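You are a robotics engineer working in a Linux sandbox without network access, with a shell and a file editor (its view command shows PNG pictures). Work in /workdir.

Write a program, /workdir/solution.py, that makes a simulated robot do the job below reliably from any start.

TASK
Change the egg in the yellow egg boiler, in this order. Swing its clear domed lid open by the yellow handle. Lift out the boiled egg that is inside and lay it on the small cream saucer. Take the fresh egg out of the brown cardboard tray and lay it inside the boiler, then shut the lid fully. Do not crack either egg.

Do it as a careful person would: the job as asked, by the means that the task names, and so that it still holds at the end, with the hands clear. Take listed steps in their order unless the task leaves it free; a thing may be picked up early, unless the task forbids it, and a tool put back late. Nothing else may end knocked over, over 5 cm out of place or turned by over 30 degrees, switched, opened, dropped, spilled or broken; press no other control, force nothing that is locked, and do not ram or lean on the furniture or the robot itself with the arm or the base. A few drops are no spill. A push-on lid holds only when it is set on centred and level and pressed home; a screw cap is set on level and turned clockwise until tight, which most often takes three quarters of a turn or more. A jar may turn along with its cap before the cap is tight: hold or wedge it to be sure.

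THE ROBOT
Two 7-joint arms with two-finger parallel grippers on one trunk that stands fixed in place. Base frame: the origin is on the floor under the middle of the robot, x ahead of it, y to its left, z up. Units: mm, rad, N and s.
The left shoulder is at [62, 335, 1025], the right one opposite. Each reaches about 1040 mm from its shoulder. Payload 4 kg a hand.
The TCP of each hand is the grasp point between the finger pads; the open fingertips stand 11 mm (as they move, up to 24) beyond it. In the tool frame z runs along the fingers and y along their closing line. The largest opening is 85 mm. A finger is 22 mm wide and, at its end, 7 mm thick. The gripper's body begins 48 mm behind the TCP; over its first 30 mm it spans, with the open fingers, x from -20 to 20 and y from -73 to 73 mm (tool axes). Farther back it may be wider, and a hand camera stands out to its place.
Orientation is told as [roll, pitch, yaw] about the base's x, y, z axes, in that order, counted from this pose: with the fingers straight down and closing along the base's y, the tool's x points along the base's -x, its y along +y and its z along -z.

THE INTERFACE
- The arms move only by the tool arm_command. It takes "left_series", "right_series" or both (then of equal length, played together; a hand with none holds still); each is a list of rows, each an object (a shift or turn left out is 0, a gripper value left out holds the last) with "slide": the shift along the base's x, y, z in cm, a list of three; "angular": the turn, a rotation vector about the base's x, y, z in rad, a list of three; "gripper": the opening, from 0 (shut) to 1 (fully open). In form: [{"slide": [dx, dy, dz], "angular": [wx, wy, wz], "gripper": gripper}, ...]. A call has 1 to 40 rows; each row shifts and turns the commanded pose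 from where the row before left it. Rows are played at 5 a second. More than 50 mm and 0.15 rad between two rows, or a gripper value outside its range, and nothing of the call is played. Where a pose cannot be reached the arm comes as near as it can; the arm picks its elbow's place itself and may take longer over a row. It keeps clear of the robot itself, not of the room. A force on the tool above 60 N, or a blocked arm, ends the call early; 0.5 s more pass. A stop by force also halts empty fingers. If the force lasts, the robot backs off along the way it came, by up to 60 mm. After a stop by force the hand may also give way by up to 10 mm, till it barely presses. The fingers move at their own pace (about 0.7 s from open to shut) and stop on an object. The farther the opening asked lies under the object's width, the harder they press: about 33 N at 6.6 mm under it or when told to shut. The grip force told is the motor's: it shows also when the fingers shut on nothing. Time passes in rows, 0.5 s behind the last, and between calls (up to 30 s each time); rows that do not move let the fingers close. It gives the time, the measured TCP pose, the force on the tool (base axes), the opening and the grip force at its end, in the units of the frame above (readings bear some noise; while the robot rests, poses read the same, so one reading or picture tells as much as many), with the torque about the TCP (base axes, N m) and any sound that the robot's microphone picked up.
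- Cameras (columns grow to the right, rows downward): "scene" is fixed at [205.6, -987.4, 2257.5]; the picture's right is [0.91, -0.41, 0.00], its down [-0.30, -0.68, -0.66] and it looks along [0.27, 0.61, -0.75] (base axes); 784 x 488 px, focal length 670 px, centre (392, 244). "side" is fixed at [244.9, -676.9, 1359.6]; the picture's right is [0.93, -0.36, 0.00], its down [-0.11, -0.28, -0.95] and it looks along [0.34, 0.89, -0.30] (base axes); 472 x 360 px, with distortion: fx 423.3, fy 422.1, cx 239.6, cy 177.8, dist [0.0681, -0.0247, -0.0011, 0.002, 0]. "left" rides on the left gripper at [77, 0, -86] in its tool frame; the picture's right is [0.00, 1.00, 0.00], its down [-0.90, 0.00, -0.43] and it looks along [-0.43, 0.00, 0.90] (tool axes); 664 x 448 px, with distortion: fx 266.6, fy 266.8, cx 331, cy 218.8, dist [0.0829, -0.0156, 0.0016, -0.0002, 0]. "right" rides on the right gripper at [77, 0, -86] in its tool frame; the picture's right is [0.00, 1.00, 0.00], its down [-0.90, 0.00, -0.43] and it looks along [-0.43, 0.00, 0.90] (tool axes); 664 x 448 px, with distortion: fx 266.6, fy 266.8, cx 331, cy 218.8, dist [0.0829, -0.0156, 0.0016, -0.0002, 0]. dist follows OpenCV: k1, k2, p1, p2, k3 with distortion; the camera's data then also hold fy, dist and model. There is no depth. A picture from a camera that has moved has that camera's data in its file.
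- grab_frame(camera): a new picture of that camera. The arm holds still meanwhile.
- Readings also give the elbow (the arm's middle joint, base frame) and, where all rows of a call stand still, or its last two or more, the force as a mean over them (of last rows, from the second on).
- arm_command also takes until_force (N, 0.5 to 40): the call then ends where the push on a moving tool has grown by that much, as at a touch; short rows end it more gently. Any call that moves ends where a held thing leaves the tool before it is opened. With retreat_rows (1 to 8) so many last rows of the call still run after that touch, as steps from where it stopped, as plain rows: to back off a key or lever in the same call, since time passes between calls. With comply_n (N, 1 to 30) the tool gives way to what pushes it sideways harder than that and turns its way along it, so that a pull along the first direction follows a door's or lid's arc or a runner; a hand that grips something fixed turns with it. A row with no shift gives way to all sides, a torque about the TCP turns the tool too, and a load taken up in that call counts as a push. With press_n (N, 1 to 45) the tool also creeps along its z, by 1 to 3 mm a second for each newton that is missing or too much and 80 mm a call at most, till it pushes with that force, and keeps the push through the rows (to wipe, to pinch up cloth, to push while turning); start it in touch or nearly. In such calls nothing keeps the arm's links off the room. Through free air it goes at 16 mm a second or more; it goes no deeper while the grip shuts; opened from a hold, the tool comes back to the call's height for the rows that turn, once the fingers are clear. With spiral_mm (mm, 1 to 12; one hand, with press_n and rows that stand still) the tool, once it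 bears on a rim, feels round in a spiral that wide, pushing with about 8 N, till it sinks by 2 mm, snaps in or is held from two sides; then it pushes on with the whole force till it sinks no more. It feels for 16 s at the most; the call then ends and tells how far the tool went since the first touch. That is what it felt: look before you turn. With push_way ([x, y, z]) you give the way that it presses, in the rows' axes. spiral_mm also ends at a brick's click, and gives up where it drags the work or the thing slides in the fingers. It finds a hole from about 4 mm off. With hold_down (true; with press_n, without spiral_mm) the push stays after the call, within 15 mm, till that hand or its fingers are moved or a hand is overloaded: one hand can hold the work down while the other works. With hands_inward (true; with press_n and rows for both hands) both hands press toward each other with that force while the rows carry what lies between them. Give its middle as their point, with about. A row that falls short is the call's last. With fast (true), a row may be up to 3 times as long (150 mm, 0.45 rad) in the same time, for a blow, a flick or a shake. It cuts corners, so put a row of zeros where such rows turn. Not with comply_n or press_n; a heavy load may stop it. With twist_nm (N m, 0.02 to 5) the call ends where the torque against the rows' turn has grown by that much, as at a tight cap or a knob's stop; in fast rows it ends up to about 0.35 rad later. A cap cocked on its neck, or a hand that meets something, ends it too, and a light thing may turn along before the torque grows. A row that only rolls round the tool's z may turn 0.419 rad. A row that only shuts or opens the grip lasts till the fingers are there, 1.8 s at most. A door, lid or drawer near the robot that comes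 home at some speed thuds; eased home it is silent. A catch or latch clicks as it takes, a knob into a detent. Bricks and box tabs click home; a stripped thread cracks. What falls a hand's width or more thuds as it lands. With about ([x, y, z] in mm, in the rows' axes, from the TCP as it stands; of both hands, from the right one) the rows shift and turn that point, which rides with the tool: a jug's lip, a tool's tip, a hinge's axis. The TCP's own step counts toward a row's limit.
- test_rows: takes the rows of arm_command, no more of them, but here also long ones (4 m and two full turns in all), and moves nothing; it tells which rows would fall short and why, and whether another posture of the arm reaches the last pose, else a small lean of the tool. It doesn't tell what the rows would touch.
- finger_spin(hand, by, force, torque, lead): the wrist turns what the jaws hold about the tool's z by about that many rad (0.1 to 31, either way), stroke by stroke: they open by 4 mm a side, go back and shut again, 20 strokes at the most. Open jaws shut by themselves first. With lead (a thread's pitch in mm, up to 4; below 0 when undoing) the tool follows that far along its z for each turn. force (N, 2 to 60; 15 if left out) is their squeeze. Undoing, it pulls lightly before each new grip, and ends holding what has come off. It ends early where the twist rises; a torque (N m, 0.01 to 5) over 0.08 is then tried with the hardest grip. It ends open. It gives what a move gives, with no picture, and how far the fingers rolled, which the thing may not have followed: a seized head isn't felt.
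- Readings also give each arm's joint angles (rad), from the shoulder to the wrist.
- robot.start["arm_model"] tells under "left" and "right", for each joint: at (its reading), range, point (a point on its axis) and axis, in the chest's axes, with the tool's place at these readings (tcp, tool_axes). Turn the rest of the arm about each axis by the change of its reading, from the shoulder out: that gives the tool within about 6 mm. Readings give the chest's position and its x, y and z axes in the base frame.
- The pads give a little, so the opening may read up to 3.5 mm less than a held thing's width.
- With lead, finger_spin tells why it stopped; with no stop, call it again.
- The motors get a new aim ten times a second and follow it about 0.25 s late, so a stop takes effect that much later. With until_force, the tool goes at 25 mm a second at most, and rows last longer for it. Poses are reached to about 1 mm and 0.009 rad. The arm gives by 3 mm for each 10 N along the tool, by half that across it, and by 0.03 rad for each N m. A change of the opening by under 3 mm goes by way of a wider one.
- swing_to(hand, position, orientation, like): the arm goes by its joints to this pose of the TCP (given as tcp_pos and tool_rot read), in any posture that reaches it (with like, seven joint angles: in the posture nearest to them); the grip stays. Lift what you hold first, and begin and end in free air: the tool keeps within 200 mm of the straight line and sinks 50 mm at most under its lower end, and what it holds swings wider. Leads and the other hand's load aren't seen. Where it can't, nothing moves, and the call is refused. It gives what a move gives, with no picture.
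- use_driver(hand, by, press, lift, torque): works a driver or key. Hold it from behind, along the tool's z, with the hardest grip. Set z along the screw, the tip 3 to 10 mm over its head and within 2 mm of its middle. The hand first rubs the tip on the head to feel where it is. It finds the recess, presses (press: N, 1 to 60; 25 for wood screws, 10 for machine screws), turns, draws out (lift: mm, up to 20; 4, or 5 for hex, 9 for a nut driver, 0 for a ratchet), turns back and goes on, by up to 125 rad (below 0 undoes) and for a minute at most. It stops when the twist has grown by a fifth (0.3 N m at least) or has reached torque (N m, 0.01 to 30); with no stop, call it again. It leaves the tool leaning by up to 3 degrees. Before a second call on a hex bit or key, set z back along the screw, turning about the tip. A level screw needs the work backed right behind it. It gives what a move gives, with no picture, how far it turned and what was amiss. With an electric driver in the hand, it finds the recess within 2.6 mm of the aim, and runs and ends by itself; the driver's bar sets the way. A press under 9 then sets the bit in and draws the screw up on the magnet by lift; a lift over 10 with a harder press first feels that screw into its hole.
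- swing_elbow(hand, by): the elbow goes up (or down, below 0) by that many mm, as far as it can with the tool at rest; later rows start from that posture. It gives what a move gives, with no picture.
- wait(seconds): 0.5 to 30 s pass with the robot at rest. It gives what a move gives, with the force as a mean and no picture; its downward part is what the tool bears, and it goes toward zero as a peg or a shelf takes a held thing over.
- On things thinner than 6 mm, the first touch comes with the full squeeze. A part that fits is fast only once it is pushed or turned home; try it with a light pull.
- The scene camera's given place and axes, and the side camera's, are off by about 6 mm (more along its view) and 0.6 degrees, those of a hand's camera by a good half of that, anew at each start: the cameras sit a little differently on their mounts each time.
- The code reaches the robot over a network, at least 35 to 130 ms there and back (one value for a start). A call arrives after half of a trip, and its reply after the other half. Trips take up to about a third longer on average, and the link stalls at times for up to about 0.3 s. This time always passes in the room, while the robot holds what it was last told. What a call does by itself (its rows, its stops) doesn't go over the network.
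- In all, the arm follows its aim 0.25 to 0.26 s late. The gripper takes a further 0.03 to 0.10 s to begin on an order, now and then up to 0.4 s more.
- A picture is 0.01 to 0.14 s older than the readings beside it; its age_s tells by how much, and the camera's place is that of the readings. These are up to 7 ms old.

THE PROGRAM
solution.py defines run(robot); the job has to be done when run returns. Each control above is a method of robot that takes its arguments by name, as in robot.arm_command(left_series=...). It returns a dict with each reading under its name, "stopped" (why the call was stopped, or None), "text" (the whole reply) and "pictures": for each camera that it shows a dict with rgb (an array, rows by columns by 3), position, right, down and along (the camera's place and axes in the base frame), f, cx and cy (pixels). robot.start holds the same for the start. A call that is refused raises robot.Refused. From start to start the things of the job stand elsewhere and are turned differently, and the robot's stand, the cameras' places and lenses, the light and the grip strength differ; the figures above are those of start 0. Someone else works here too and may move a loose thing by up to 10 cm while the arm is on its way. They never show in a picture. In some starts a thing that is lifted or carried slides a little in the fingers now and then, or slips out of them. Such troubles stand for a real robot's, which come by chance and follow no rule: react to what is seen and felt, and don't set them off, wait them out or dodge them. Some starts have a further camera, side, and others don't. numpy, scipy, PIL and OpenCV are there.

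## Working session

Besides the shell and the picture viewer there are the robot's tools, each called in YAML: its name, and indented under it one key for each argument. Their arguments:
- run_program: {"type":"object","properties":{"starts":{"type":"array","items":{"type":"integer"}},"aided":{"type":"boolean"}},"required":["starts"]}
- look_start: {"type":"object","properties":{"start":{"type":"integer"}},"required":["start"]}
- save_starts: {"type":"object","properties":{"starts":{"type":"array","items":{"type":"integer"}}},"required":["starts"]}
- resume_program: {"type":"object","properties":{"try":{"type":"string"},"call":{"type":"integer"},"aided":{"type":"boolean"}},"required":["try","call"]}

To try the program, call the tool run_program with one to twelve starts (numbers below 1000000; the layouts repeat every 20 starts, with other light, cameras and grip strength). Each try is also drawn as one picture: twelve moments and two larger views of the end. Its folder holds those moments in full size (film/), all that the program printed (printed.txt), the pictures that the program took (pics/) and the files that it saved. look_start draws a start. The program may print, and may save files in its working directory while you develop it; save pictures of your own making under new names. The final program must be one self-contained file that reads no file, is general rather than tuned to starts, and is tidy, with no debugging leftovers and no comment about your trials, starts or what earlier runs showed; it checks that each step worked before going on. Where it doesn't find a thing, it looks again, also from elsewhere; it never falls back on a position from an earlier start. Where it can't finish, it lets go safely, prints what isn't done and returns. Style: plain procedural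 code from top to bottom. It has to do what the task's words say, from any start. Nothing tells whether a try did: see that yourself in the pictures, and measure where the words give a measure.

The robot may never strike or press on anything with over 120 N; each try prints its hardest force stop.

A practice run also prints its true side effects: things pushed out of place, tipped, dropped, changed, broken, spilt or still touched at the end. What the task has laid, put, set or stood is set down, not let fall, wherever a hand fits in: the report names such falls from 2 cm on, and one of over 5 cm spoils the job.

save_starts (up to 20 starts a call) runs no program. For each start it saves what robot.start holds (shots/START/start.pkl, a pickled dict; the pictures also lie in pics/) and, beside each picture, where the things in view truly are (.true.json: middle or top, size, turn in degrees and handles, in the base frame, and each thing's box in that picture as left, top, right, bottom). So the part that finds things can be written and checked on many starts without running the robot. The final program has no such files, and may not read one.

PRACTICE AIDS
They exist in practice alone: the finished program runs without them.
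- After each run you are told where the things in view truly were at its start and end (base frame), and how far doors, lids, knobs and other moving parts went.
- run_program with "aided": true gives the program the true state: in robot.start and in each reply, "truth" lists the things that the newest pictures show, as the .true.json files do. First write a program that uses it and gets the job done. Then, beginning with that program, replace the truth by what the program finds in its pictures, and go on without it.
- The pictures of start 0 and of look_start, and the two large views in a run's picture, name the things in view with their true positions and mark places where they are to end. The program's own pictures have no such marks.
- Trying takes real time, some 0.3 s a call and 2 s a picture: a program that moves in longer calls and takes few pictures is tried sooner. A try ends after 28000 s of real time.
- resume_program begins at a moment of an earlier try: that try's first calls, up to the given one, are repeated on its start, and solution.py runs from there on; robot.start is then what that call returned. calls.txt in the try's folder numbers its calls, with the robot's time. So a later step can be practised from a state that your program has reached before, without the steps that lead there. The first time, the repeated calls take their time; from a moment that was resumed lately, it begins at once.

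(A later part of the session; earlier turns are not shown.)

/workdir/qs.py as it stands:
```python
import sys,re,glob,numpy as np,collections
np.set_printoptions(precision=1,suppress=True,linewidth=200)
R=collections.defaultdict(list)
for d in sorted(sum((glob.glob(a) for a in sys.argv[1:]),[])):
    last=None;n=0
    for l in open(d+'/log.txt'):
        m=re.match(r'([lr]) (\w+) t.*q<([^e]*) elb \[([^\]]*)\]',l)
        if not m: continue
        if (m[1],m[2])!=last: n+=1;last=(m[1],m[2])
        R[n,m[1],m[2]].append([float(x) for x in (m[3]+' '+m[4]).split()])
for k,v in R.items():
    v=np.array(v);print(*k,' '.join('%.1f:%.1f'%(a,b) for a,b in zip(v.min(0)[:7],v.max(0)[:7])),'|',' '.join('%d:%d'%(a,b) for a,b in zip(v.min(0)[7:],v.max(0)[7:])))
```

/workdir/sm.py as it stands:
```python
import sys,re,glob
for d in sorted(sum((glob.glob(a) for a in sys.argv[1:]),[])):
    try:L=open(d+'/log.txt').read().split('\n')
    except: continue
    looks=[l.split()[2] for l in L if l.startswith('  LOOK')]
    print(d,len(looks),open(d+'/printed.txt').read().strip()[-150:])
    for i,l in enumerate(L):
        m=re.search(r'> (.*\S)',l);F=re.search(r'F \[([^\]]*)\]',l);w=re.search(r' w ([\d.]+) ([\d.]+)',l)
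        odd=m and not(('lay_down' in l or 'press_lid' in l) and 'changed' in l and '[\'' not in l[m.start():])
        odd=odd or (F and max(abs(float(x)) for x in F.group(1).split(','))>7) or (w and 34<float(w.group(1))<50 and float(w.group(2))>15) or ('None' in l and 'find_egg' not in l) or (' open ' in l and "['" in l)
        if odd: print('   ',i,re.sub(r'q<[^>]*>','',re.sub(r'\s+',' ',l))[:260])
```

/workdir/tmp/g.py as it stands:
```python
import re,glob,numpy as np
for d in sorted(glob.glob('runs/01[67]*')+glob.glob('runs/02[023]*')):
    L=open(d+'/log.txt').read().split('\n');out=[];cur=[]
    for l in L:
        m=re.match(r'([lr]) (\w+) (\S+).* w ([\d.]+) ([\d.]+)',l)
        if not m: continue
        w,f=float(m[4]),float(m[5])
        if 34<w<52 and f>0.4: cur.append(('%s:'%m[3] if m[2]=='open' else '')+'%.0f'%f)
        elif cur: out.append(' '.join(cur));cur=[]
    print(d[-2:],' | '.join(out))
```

run_program:
  starts: [45,46,48,49,50,51]
  aided: true

```text
start 45: the program ran to its end; ended at 225 s after 109 calls; force stops 0; side effects: none; picture: runs/025_start45/film.png
truly, at the start (base frame, mm): egg boiler lid middle [733.0, -10.0, 1058.0], turned to 22.7 degrees (shut 0.0, open 100.0); egg middle [765.0, -9.0, 984.0], turned 85.0 degrees; saucer top [461.0, 124.0, 905.0], turned -30.0 degrees; egg middle [439.0, -93.0, 924.0], turned -20.0 degrees; egg boiler top [710.0, -10.0, 945.0], turned -90.0 degrees; saucer middle [461.0, 124.0, 911.0], turned -30.0 degrees; egg tray middle [470.0, -130.0, 915.0], turned 90.0 degrees; milk jug middle [479.0, -380.0, 968.0], turned -180.0 degrees; pressure cooker switch middle [563.0, 310.0, 935.0], turned to -0.0 degrees (shut 0.0, open 40.0); pressure cooker lid middle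 [709.0, 310.0, 1105.0], turned to -0.0 degrees (shut 0.0, open 98.0); egg boiler switch middle [599.0, -10.0, 915.0], turned to -0.0 degrees (shut 0.0, open 40.0); pressure cooker lock middle [740.0, 310.0, 1136.0], turned to 0.0 degrees (shut 0.0, open 90.0); milk frother switch middle [619.0, -272.0, 915.0], turned to -0.0 degrees (shut 0.0, open 40.0); frother jug middle [700.0, -268.0, 1000.0], turned -120.0 degrees
truly, at the end (base frame, mm): egg boiler lid middle [710.0, -11.0, 1025.0], turned to -0.0 degrees (shut 0.0, open 100.0); egg middle [456.0, 127.0, 924.0], turned -94.0 degrees; saucer top [461.0, 124.0, 905.0], turned -30.0 degrees; egg middle [711.0, -12.0, 982.0], turned -5.0 degrees; egg boiler top [711.0, -11.0, 945.0], turned -90.0 degrees; milk jug middle [479.0, -380.0, 968.0], turned -180.0 degrees; rice cup middle [470.0, 510.0, 948.0], turned 90.0 degrees; pressure cooker switch middle [563.0, 310.0, 935.0], turned to -0.0 degrees (shut 0.0, open 40.0); pressure cooker lid middle [709.0, 310.0, 1105.0], turned to -0.0 degrees (shut 0.0, open 98.0); saucer middle [461.0, 124.0, 911.0], turned -30.0 degrees; egg tray middle [470.0, -130.0, 915.0], turned 90.0 degrees; pressure cooker lock middle [740.0, 310.0, 1136.0], turned to 0.0 degrees (shut 0.0, open 90.0); milk frother switch middle [619.0, -272.0, 915.0], turned to -0.0 degrees (shut 0.0, open 40.0)
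truly, parts that move: egg boiler lid turns from 0 (shut) to 100 (open) degrees: 22.7 at the start, -0 to 88.7 on the way, -0 at the end; pressure cooker switch turns from 0 (shut) to 40 (open) degrees: -0 at the start, -0 to -0 on the way, -0 at the end; pressure cooker lid turns from 0 (shut) to 98 (open) degrees: -0 at the start, -0 to -0 on the way, -0 at the end; egg boiler switch turns from 0 (shut) to 40 (open) degrees: -0 at the start, -0 to -0 on the way, -0 at the end; pressure cooker lock turns from 0 (shut) to 90 (open) degrees: 0 at the start, 0 to 0 on the way, 0 at the end; milk frother switch turns from 0 (shut) to 40 (open) degrees: -0 at the start, -0 to -0 on the way, -0 at the end; egg boiler socket switch turns from 0 (shut) to 40 (open) degrees: 40 at the start, 40 to 40 on the way, 40 at the end; milk frother socket switch turns from 0 (shut) to 40 (open) degrees: 40 at the start, 40 to 40 on the way, 40 at the end
The egg is changed and the lid is shut.

start 46: the program ran to its end; ended at 233 s after 109 calls; force stops 0; side effects: none; picture: runs/025_start46/film.png
truly, at the start (base frame, mm): egg boiler lid middle [683.0, -10.0, 1058.0], turned to 22.7 degrees (shut 0.0, open 100.0); egg middle [715.0, -8.0, 984.0], turned 85.0 degrees; saucer top [437.0, 173.0, 905.0], turned 1.0 degrees; egg middle [389.0, -92.0, 924.0], turned -20.0 degrees; egg boiler top [660.0, -10.0, 945.0], turned -90.0 degrees; saucer middle [437.0, 173.0, 911.0], turned 1.0 degrees; egg tray middle [420.0, -130.0, 915.0], turned 90.0 degrees; milk jug middle [429.0, -380.0, 968.0], turned -180.0 degrees; pressure cooker lid middle [659.0, 310.0, 1105.0], turned to -0.0 degrees (shut 0.0, open 98.0); pressure cooker switch middle [513.0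, 310.0, 935.0], turned to -0.0 degrees (shut 0.0, open 40.0); pressure cooker lock middle [690.0, 310.0, 1136.0], turned to 0.0 degrees (shut 0.0, open 90.0); milk frother switch middle [569.0, -272.0, 915.0], turned to -0.0 degrees (shut 0.0, open 40.0); frother jug middle [650.0, -268.0, 1000.0], turned -120.0 degrees; egg boiler switch middle [549.0, -10.0, 915.0], turned to -0.0 degrees (shut 0.0, open 40.0); pressure cooker middle [659.0, 310.0, 995.0], turned -90.0 degrees
truly, at the end (base frame, mm): egg boiler lid middle [660.0, -9.0, 1025.0], turned to -0.0 degrees (shut 0.0, open 100.0); egg middle [427.0, 175.0, 924.0], turned -78.0 degrees; saucer top [437.0, 173.0, 905.0], turned 1.0 degrees; egg middle [661.0, -8.0, 981.0], turned -15.0 degrees; egg boiler top [661.0, -9.0, 945.0], turned -90.0 degrees; milk jug middle [429.0, -380.0, 968.0], turned -180.0 degrees; rice cup middle [420.0, 510.0, 948.0], turned 90.0 degrees; pressure cooker switch middle [513.0, 310.0, 935.0], turned to -0.0 degrees (shut 0.0, open 40.0); pressure cooker lid middle [659.0, 310.0, 1105.0], turned to -0.0 degrees (shut 0.0, open 98.0); saucer middle [437.0, 173.0, 911.0], turned 1.0 degrees; pressure cooker lock middle [690.0, 310.0, 1136.0], turned to 0.0 degrees (shut 0.0, open 90.0); egg tray middle [420.0, -130.0, 915.0], turned 90.0 degrees; milk frother switch middle [569.0, -272.0, 915.0], turned to -0.0 degrees (shut 0.0, open 40.0); frother jug middle [650.0, -268.0, 1000.0], turned -120.0 degrees; pressure cooker middle [659.0, 310.0, 995.0], turned -90.0 degrees
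truly, parts that move: egg boiler lid turns from 0 (shut) to 100 (open) degrees: 22.7 at the start, -0 to 88.3 on the way, -0 at the end; pressure cooker lid turns from 0 (shut) to 98 (open) degrees: -0 at the start, -0 to -0 on the way, -0 at the end; pressure cooker switch turns from 0 (shut) to 40 (open) degrees: -0 at the start, -0 to -0 on the way, -0 at the end; pressure cooker lock turns from 0 (shut) to 90 (open) degrees: 0 at the start, 0 to 0 on the way, 0 at the end; milk frother switch turns from 0 (shut) to 40 (open) degrees: -0 at the start, -0 to -0 on the way, -0 at the end; egg boiler switch turns from 0 (shut) to 40 (open) degrees: -0 at the start, -0 to -0 on the way, -0 at the end; egg boiler socket switch turns from 0 (shut) to 40 (open) degrees: 40 at the start, 40 to 40 on the way, 40 at the end; milk frother socket switch turns from 0 (shut) to 40 (open) degrees: 40 at the start, 40 to 40 on the way, 40 at the end
The egg is changed and the lid is shut.

start 48: the program ran to its end; ended at 230 s after 112 calls; force stops 0; side effects: none; picture: runs/025_start48/film.png
truly, at the start (base frame, mm): egg boiler lid middle [733.0, -10.0, 1058.0], turned to 22.7 degrees (shut 0.0, open 100.0); egg middle [765.0, -9.0, 984.0], turned 85.0 degrees; saucer top [494.0, 67.0, 905.0], turned -157.0 degrees; egg middle [439.0, -93.0, 924.0], turned -20.0 degrees; egg boiler top [710.0, -10.0, 945.0], turned -90.0 degrees; egg tray middle [470.0, -130.0, 915.0], turned 90.0 degrees; saucer middle [494.0, 67.0, 911.0], turned -157.0 degrees; milk jug middle [479.0, -380.0, 968.0], turned -180.0 degrees; pressure cooker switch middle [563.0, 310.0, 935.0], turned to -0.0 degrees (shut 0.0, open 40.0); pressure cooker lid middle [709.0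, 310.0, 1105.0], turned to -0.0 degrees (shut 0.0, open 98.0); egg boiler switch middle [599.0, -10.0, 915.0], turned to -0.0 degrees (shut 0.0, open 40.0); pressure cooker lock middle [740.0, 310.0, 1136.0], turned to 0.0 degrees (shut 0.0, open 90.0); milk frother switch middle [619.0, -272.0, 915.0], turned to -0.0 degrees (shut 0.0, open 40.0); frother jug middle [700.0, -268.0, 1000.0], turned -120.0 degrees
truly, at the end (base frame, mm): egg boiler lid middle [711.0, -8.0, 1025.0], turned to -0.0 degrees (shut 0.0, open 100.0); egg middle [487.0, 73.0, 924.0], turned -99.0 degrees; saucer top [494.0, 67.0, 905.0], turned -157.0 degrees; egg middle [711.0, -7.0, 981.0], turned -13.0 degrees; egg boiler top [712.0, -8.0, 945.0], turned -89.0 degrees; milk jug middle [479.0, -380.0, 968.0], turned -180.0 degrees; rice cup middle [470.0, 510.0, 948.0], turned 90.0 degrees; pressure cooker switch middle [563.0, 310.0, 935.0], turned to -0.0 degrees (shut 0.0, open 40.0); pressure cooker lid middle [709.0, 310.0, 1105.0], turned to -0.0 degrees (shut 0.0, open 98.0); egg tray middle [470.0, -130.0, 915.0], turned 90.0 degrees; pressure cooker lock middle [740.0, 310.0, 1136.0], turned to 0.0 degrees (shut 0.0, open 90.0); milk frother switch middle [619.0, -272.0, 915.0], turned to -0.0 degrees (shut 0.0, open 40.0)
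truly, parts that move: egg boiler lid turns from 0 (shut) to 100 (open) degrees: 22.7 at the start, -0 to 89 on the way, -0 at the end; pressure cooker switch turns from 0 (shut) to 40 (open) degrees: -0 at the start, -0 to -0 on the way, -0 at the end; pressure cooker lid turns from 0 (shut) to 98 (open) degrees: -0 at the start, -0 to -0 on the way, -0 at the end; egg boiler switch turns from 0 (shut) to 40 (open) degrees: -0 at the start, -0 to -0 on the way, -0 at the end; pressure cooker lock turns from 0 (shut) to 90 (open) degrees: 0 at the start, 0 to 0 on the way, 0 at the end; milk frother switch turns from 0 (shut) to 40 (open) degrees: -0 at the start, -0 to -0 on the way, -0 at the end; egg boiler socket switch turns from 0 (shut) to 40 (open) degrees: 40 at the start, 40 to 40 on the way, 40 at the end; milk frother socket switch turns from 0 (shut) to 40 (open) degrees: 40 at the start, 40 to 40 on the way, 40 at the end
The egg is changed and the lid is shut.

start 49: the program ran to its end; ended at 232 s after 110 calls; force stops 0; side effects: none; picture: runs/025_start49/film.png
truly, at the start (base frame, mm): egg boiler lid middle [683.0, -10.0, 1058.0], turned to 22.7 degrees (shut 0.0, open 100.0); egg middle [715.0, -9.0, 984.0], turned 85.0 degrees; saucer top [398.0, 256.0, 905.0], turned 6.0 degrees; egg middle [389.0, -93.0, 924.0], turned -20.0 degrees; egg boiler top [660.0, -10.0, 945.0], turned -90.0 degrees; egg tray middle [420.0, -130.0, 915.0], turned 90.0 degrees; saucer middle [398.0, 256.0, 911.0], turned 6.0 degrees; milk jug middle [429.0, -380.0, 968.0], turned -180.0 degrees; pressure cooker lid middle [659.0, 310.0, 1105.0], turned to -0.0 degrees (shut 0.0, open 98.0); pressure cooker switch middle [513.0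, 310.0, 935.0], turned to -0.0 degrees (shut 0.0, open 40.0); egg boiler switch middle [549.0, -10.0, 915.0], turned to -0.0 degrees (shut 0.0, open 40.0); pressure cooker lock middle [690.0, 310.0, 1136.0], turned to 0.0 degrees (shut 0.0, open 90.0); milk frother switch middle [569.0, -272.0, 915.0], turned to -0.0 degrees (shut 0.0, open 40.0); frother jug middle [650.0, -268.0, 1000.0], turned -120.0 degrees; pressure cooker middle [659.0, 310.0, 995.0], turned -90.0 degrees; egg boiler middle [659.0, -10.0, 938.0], turned -90.0 degrees
truly, at the end (base frame, mm): egg boiler lid middle [660.0, -10.0, 1025.0], turned to -0.0 degrees (shut 0.0, open 100.0); egg middle [389.0, 264.0, 924.0], turned -78.0 degrees; saucer top [398.0, 256.0, 905.0], turned 6.0 degrees; egg middle [662.0, -9.0, 981.0], turned -13.0 degrees; egg boiler top [661.0, -10.0, 945.0], turned -91.0 degrees; milk jug middle [429.0, -380.0, 968.0], turned -180.0 degrees; saucer middle [398.0, 256.0, 911.0], turned 6.0 degrees; rice cup middle [420.0, 510.0, 948.0], turned 90.0 degrees; pressure cooker switch middle [513.0, 310.0, 935.0], turned to -0.0 degrees (shut 0.0, open 40.0); pressure cooker lid middle [659.0, 310.0, 1105.0], turned to -0.0 degrees (shut 0.0, open 98.0); pressure cooker lock middle [690.0, 310.0, 1136.0], turned to 0.0 degrees (shut 0.0, open 90.0); egg tray middle [420.0, -130.0, 915.0], turned 90.0 degrees; milk frother switch middle [569.0, -272.0, 915.0], turned to -0.0 degrees (shut 0.0, open 40.0); frother jug middle [650.0, -268.0, 1000.0], turned -120.0 degrees; pressure cooker middle [659.0, 310.0, 995.0], turned -90.0 degrees
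truly, parts that move: egg boiler lid turns from 0 (shut) to 100 (open) degrees: 22.7 at the start, -0 to 88.9 on the way, -0 at the end; pressure cooker lid turns from 0 (shut) to 98 (open) degrees: -0 at the start, -0 to -0 on the way, -0 at the end; pressure cooker switch turns from 0 (shut) to 40 (open) degrees: -0 at the start, -0 to -0 on the way, -0 at the end; egg boiler switch turns from 0 (shut) to 40 (open) degrees: -0 at the start, -0 to -0 on the way, -0 at the end; pressure cooker lock turns from 0 (shut) to 90 (open) degrees: 0 at the start, 0 to 0 on the way, 0 at the end; milk frother switch turns from 0 (shut) to 40 (open) degrees: -0 at the start, -0 to -0 on the way, -0 at the end; egg boiler socket switch turns from 0 (shut) to 40 (open) degrees: 40 at the start, 40 to 40 on the way, 40 at the end; milk frother socket switch turns from 0 (shut) to 40 (open) degrees: 40 at the start, 40 to 40 on the way, 40 at the end
The egg is changed and the lid is shut.

start 50: the program ran to its end; ended at 228 s after 111 calls; force stops 0; side effects: none; picture: runs/025_start50/film.png
truly, at the start (base frame, mm): egg boiler lid middle [683.0, -10.0, 1058.0], turned to 22.7 degrees (shut 0.0, open 100.0); egg middle [715.0, -8.0, 984.0], turned 85.0 degrees; saucer top [403.0, 233.0, 905.0], turned -46.0 degrees; egg middle [389.0, -92.0, 924.0], turned -20.0 degrees; egg boiler top [660.0, -10.0, 945.0], turned -90.0 degrees; egg tray middle [420.0, -130.0, 915.0], turned 90.0 degrees; saucer middle [403.0, 233.0, 911.0], turned -46.0 degrees; pressure cooker lid middle [659.0, 310.0, 1105.0], turned to -0.0 degrees (shut 0.0, open 98.0); pressure cooker switch middle [513.0, 310.0, 935.0], turned to -0.0 degrees (shut 0.0, open 40.0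); milk jug middle [429.0, -380.0, 968.0], turned -180.0 degrees; egg boiler switch middle [549.0, -10.0, 915.0], turned to -0.0 degrees (shut 0.0, open 40.0); pressure cooker lock middle [690.0, 310.0, 1136.0], turned to 0.0 degrees (shut 0.0, open 90.0); frother jug middle [650.0, -268.0, 1000.0], turned -120.0 degrees; milk frother switch middle [569.0, -272.0, 915.0], turned to -0.0 degrees (shut 0.0, open 40.0); pressure cooker middle [659.0, 310.0, 995.0], turned -90.0 degrees; egg boiler middle [659.0, -10.0, 938.0], turned -90.0 degrees
truly, at the end (base frame, mm): egg boiler lid middle [660.0, -9.0, 1025.0], turned to -0.0 degrees (shut 0.0, open 100.0); egg middle [400.0, 230.0, 925.0], turned -89.0 degrees; saucer top [403.0, 233.0, 905.0], turned -46.0 degrees; egg middle [660.0, -10.0, 981.0], turned -13.0 degrees; egg boiler top [661.0, -9.0, 945.0], turned -90.0 degrees; milk jug middle [429.0, -380.0, 968.0], turned -180.0 degrees; rice cup middle [420.0, 510.0, 948.0], turned 90.0 degrees; saucer middle [403.0, 233.0, 911.0], turned -46.0 degrees; pressure cooker switch middle [513.0, 310.0, 935.0], turned to -0.0 degrees (shut 0.0, open 40.0); pressure cooker lid middle [659.0, 310.0, 1105.0], turned to -0.0 degrees (shut 0.0, open 98.0); pressure cooker lock middle [690.0, 310.0, 1136.0], turned to 0.0 degrees (shut 0.0, open 90.0); egg tray middle [420.0, -130.0, 915.0], turned 90.0 degrees; milk frother switch middle [569.0, -272.0, 915.0], turned to -0.0 degrees (shut 0.0, open 40.0); frother jug middle [650.0, -268.0, 1000.0], turned -120.0 degrees; pressure cooker middle [659.0, 310.0, 995.0], turned -90.0 degrees; coffee grinder switch middle [639.0, -556.0, 1045.0], turned to -0.0 degrees (shut 0.0, open 40.0)
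truly, parts that move: egg boiler lid turns from 0 (shut) to 100 (open) degrees: 22.7 at the start, -0 to 89.2 on the way, -0 at the end; pressure cooker lid turns from 0 (shut) to 98 (open) degrees: -0 at the start, -0 to -0 on the way, -0 at the end; pressure cooker switch turns from 0 (shut) to 40 (open) degrees: -0 at the start, -0 to -0 on the way, -0 at the end; egg boiler switch turns from 0 (shut) to 40 (open) degrees: -0 at the start, -0 to -0 on the way, -0 at the end; pressure cooker lock turns from 0 (shut) to 90 (open) degrees: 0 at the start, 0 to 0 on the way, 0 at the end; milk frother switch turns from 0 (shut) to 40 (open) degrees: -0 at the start, -0 to -0 on the way, -0 at the end; egg boiler socket switch turns from 0 (shut) to 40 (open) degrees: 40 at the start, 40 to 40 on the way, 40 at the end; milk frother socket switch turns from 0 (shut) to 40 (open) degrees: 40 at the start, 40 to 40 on the way, 40 at the end
The egg is changed and the lid is shut.

start 51: the program ran to its end; ended at 235 s after 113 calls; force stops 0; side effects: none; picture: runs/025_start51/film.png
truly, at the start (base frame, mm): egg boiler lid middle [633.0, -10.0, 1058.0], turned to 22.7 degrees (shut 0.0, open 100.0); egg middle [665.0, -9.0, 984.0], turned 85.0 degrees; saucer top [356.0, 132.0, 905.0], turned 121.0 degrees; egg middle [339.0, -93.0, 924.0], turned -20.0 degrees; egg boiler top [610.0, -10.0, 945.0], turned -90.0 degrees; saucer middle [356.0, 132.0, 911.0], turned 121.0 degrees; egg tray middle [370.0, -130.0, 915.0], turned 90.0 degrees; pressure cooker lid middle [609.0, 310.0, 1105.0], turned to -0.0 degrees (shut 0.0, open 98.0); pressure cooker lock middle [640.0, 310.0, 1136.0], turned to 0.0 degrees (shut 0.0, open 90.0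); egg boiler switch middle [499.0, -10.0, 915.0], turned to -0.0 degrees (shut 0.0, open 40.0); pressure cooker switch middle [463.0, 310.0, 935.0], turned to -0.0 degrees (shut 0.0, open 40.0); frother jug middle [600.0, -268.0, 1000.0], turned -120.0 degrees; milk jug middle [379.0, -380.0, 968.0], turned -180.0 degrees; milk frother switch middle [519.0, -272.0, 915.0], turned to -0.0 degrees (shut 0.0, open 40.0); egg boiler middle [609.0, -10.0, 938.0], turned -90.0 degrees; pressure cooker middle [609.0, 310.0, 995.0], turned -90.0 degrees
truly, at the end (base frame, mm): egg boiler lid middle [611.0, -9.0, 1025.0], turned to -0.0 degrees (shut 0.0, open 100.0); egg middle [354.0, 138.0, 924.0], turned -102.0 degrees; saucer top [356.0, 132.0, 905.0], turned 120.0 degrees; egg middle [612.0, -8.0, 981.0], turned -9.0 degrees; egg boiler top [611.0, -9.0, 945.0], turned -89.0 degrees; milk jug middle [379.0, -380.0, 968.0], turned -180.0 degrees; pressure cooker lid middle [609.0, 310.0, 1105.0], turned to -0.0 degrees (shut 0.0, open 98.0); pressure cooker switch middle [463.0, 310.0, 935.0], turned to -0.0 degrees (shut 0.0, open 40.0); pressure cooker lock middle [640.0, 310.0, 1136.0], turned to 0.0 degrees (shut 0.0, open 90.0); rice cup middle [370.0, 510.0, 948.0], turned 90.0 degrees; milk frother switch middle [519.0, -272.0, 915.0], turned to -0.0 degrees (shut 0.0, open 40.0); saucer middle [356.0, 132.0, 911.0], turned 120.0 degrees; frother jug middle [600.0, -268.0, 1000.0], turned -120.0 degrees; pressure cooker middle [609.0, 310.0, 995.0], turned -90.0 degrees; egg tray middle [370.0, -130.0, 915.0], turned 90.0 degrees; milk frother middle [601.0, -250.0, 924.0], turned -90.0 degrees
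truly, parts that move: egg boiler lid turns from 0 (shut) to 100 (open) degrees: 22.7 at the start, -0 to 89.2 on the way, -0 at the end; pressure cooker lid turns from 0 (shut) to 98 (open) degrees: -0 at the start, -0 to -0 on the way, -0 at the end; pressure cooker lock turns from 0 (shut) to 90 (open) degrees: 0 at the start, 0 to 0 on the way, 0 at the end; egg boiler switch turns from 0 (shut) to 40 (open) degrees: -0 at the start, -0 to -0 on the way, -0 at the end; pressure cooker switch turns from 0 (shut) to 40 (open) degrees: -0 at the start, -0 to -0 on the way, -0 at the end; milk frother switch turns from 0 (shut) to 40 (open) degrees: -0 at the start, -0 to -0 on the way, -0 at the end; egg boiler socket switch turns from 0 (shut) to 40 (open) degrees: 40 at the start, 40 to 40 on the way, 40 at the end; milk frother socket switch turns from 0 (shut) to 40 (open) degrees: 40 at the start, 40 to 40 on the way, 40 at the end
The egg is changed and the lid is shut.
```

```bash
cd /workdir; python sm.py 'runs/025*' | cut -c1-190; sed -i "s#glob.glob('runs/01\[67\]\*')+glob.glob('runs/02\[023\]\*')#glob.glob('runs/025*')#" tmp/g.py; python tmp/g.py; python qs.py 'runs/025*' | awk '{print $2,$3,$4,$5,$6,$7,$8,$9,$10}' | sed -n '24,46p'
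```

```text
runs/025_start45 22 The egg is changed and the lid is shut.
runs/025_start46 22 The egg is changed and the lid is shut.
runs/025_start48 22 The egg is changed and the lid is shut.
    131 r swing_from_side t202 [ 686. -39. 1070.] err [0.1 1.1 0.2] F [1.7, -0.2, -0.3] w 18.0 0.8  ['heard: thud']
runs/025_start49 22 The egg is changed and the lid is shut.
runs/025_start50 22 The egg is changed and the lid is shut.
runs/025_start51 22 The egg is changed and the lid is shut.
45 40.5:8 7 8 7 7 8 | 39.8:8 8 | 39.8:6 38.4:11 10 10 11 10 10
46 40.1:11 10 11 11 12 9 | 39.8:8 38.4:15 15 | 39.8:11 11 10 11 10 10
48 40.3:5 38.9:10 10 11 10 10 10 10 | 39.8:3 38.4:8 8 | 39.8:4 38.4:10 10 11 10 10 10
49 39.9:10 10 10 10 10 10 | 39.8:7 38.4:13 14 | 39.8:7 38.4:13 13 13 12 12 12
50 40.0:6 38.6:10 11 11 11 11 11 | 39.8:5 38.4:8 9 | 39.8:6 38.4:8 8 8 8 8 9
51 40.7:4 39.3:8 7 7 8 8 7 | 39.8:6 38.4:11 11 | 39.8:4 38.4:8 8 8 8 8 8 47.3:1
l park 0.3:0.4 -0.2:-0.2 0.2:0.3 1.5:1.5 0.1:0.1 1.7:1.7 -0.1:-0.1
l parked 0.3:0.4 -0.2:-0.2 0.2:0.3 1.5:1.5 0.1:0.1 1.7:1.7 -0.1:-0.1
r move_fresh_egg 0.7:1.0 -0.1:-0.1 0.0:0.3 1.8:1.8 0.3:0.3 1.1:1.1 -0.8:-0.8
r pick_from_above 0.6:0.9 0.2:0.4 0.0:0.4 1.5:1.8 -0.1:-0.0 1.2:1.2 0.8:1.0
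r grip_egg 0.4:0.7 0.5:0.7 0.0:0.4 1.2:1.6 -0.3:-0.2 1.4:1.7 1.1:1.3
r draw_from_wall 0.4:0.6 0.5:0.7 0.0:0.4 1.1:1.6 -0.3:-0.2 1.4:1.7 1.2:1.3
r pick_from_above 0.5:0.9 0.2:0.4 0.1:0.4 1.5:1.8 -0.1:-0.0 1.2:1.2 1.0:1.1
r grip_egg 0.5:0.8 0.2:0.5 0.1:0.4 1.6:1.9 -0.2:-0.0 1.0:1.2 1.0:1.1
r pick_from_above 0.5:0.8 0.2:0.4 0.1:0.4 1.6:1.9 -0.2:-0.0 1.1:1.2 1.0:1.1
r lay_on_rack 0.6:1.0 0.3:0.9 0.1:0.4 0.7:1.6 -0.1:0.1 1.0:1.4 0.9:1.1
r lay_down 0.5:0.7 0.6:0.9 0.1:0.4 0.5:1.2 -0.1:0.1 1.1:1.5 1.0:1.1
r withdraw 0.7:0.9 0.4:0.6 0.1:0.4 0.8:1.2 -0.0:0.1 1.4:1.5 0.9:1.0
r park 0.5:0.9 -0.3:-0.2 0.3:0.5 1.5:1.5 0.1:0.2 1.7:1.8 -0.3:-0.1
r parked 0.5:0.9 -0.3:-0.2 0.3:0.5 1.5:1.5 0.1:0.2 1.7:1.8 -0.3:-0.1
r view_boiler 0.8:1.1 0.2:0.3 -0.2:0.1 1.5:1.7 1.0:1.1 0.8:1.0 -1.6:-1.4
r swing_from_side -0.7:0.1 0.0:1.4 -1.4:-0.3 0.0:1.7 -1.2:0.2 0.5:1.4 -0.2:2.1
r view_boiler 0.6:1.2 0.2:0.3 -0.5:0.4 1.5:1.7 0.8:1.1 0.7:1.1 -1.6:-1.3
r press_lid 0.4:0.7 0.4:0.6 -0.6:0.1 0.9:1.4 0.3:0.8 1.0:1.2 -1.1:-0.7
r view_boiler 0.6:1.2 0.2:0.3 -0.5:0.5 1.5:1.7 0.8:1.1 0.7:1.0 -1.6:-1.3
r park 0.4:1.1 -0.4:-0.3 0.3:0.6 1.5:1.5 0.1:0.3 1.7:1.8 -0.4:-0.1
r parked 0.7:1.1 -0.4:-0.3 0.5:0.6 1.5:1.5 0.2:0.3 1.7:1.8 -0.4:-0.2
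```

```bash
cd /workdir; cat src/a_base.py src/b_see.py src/c_steps.py > solution.py; cp solution.py final_v1.py; grep -n "open(\|truth\|pickle\|print(" solution.py; md5sum solution.py
```

```text
162:            print(f"The {hand} arm keeps its posture: {refusal}")
851:            print(f"The {hand} hand could not be moved away: {refusal}")
864:        print("The egg is changed and the lid is shut.")
867:        print(f"Stopped: {problem}. Not done: {'; '.join(to_do)}.")
ed6238e777655d9d5eb810cadc179c55  solution.py
```

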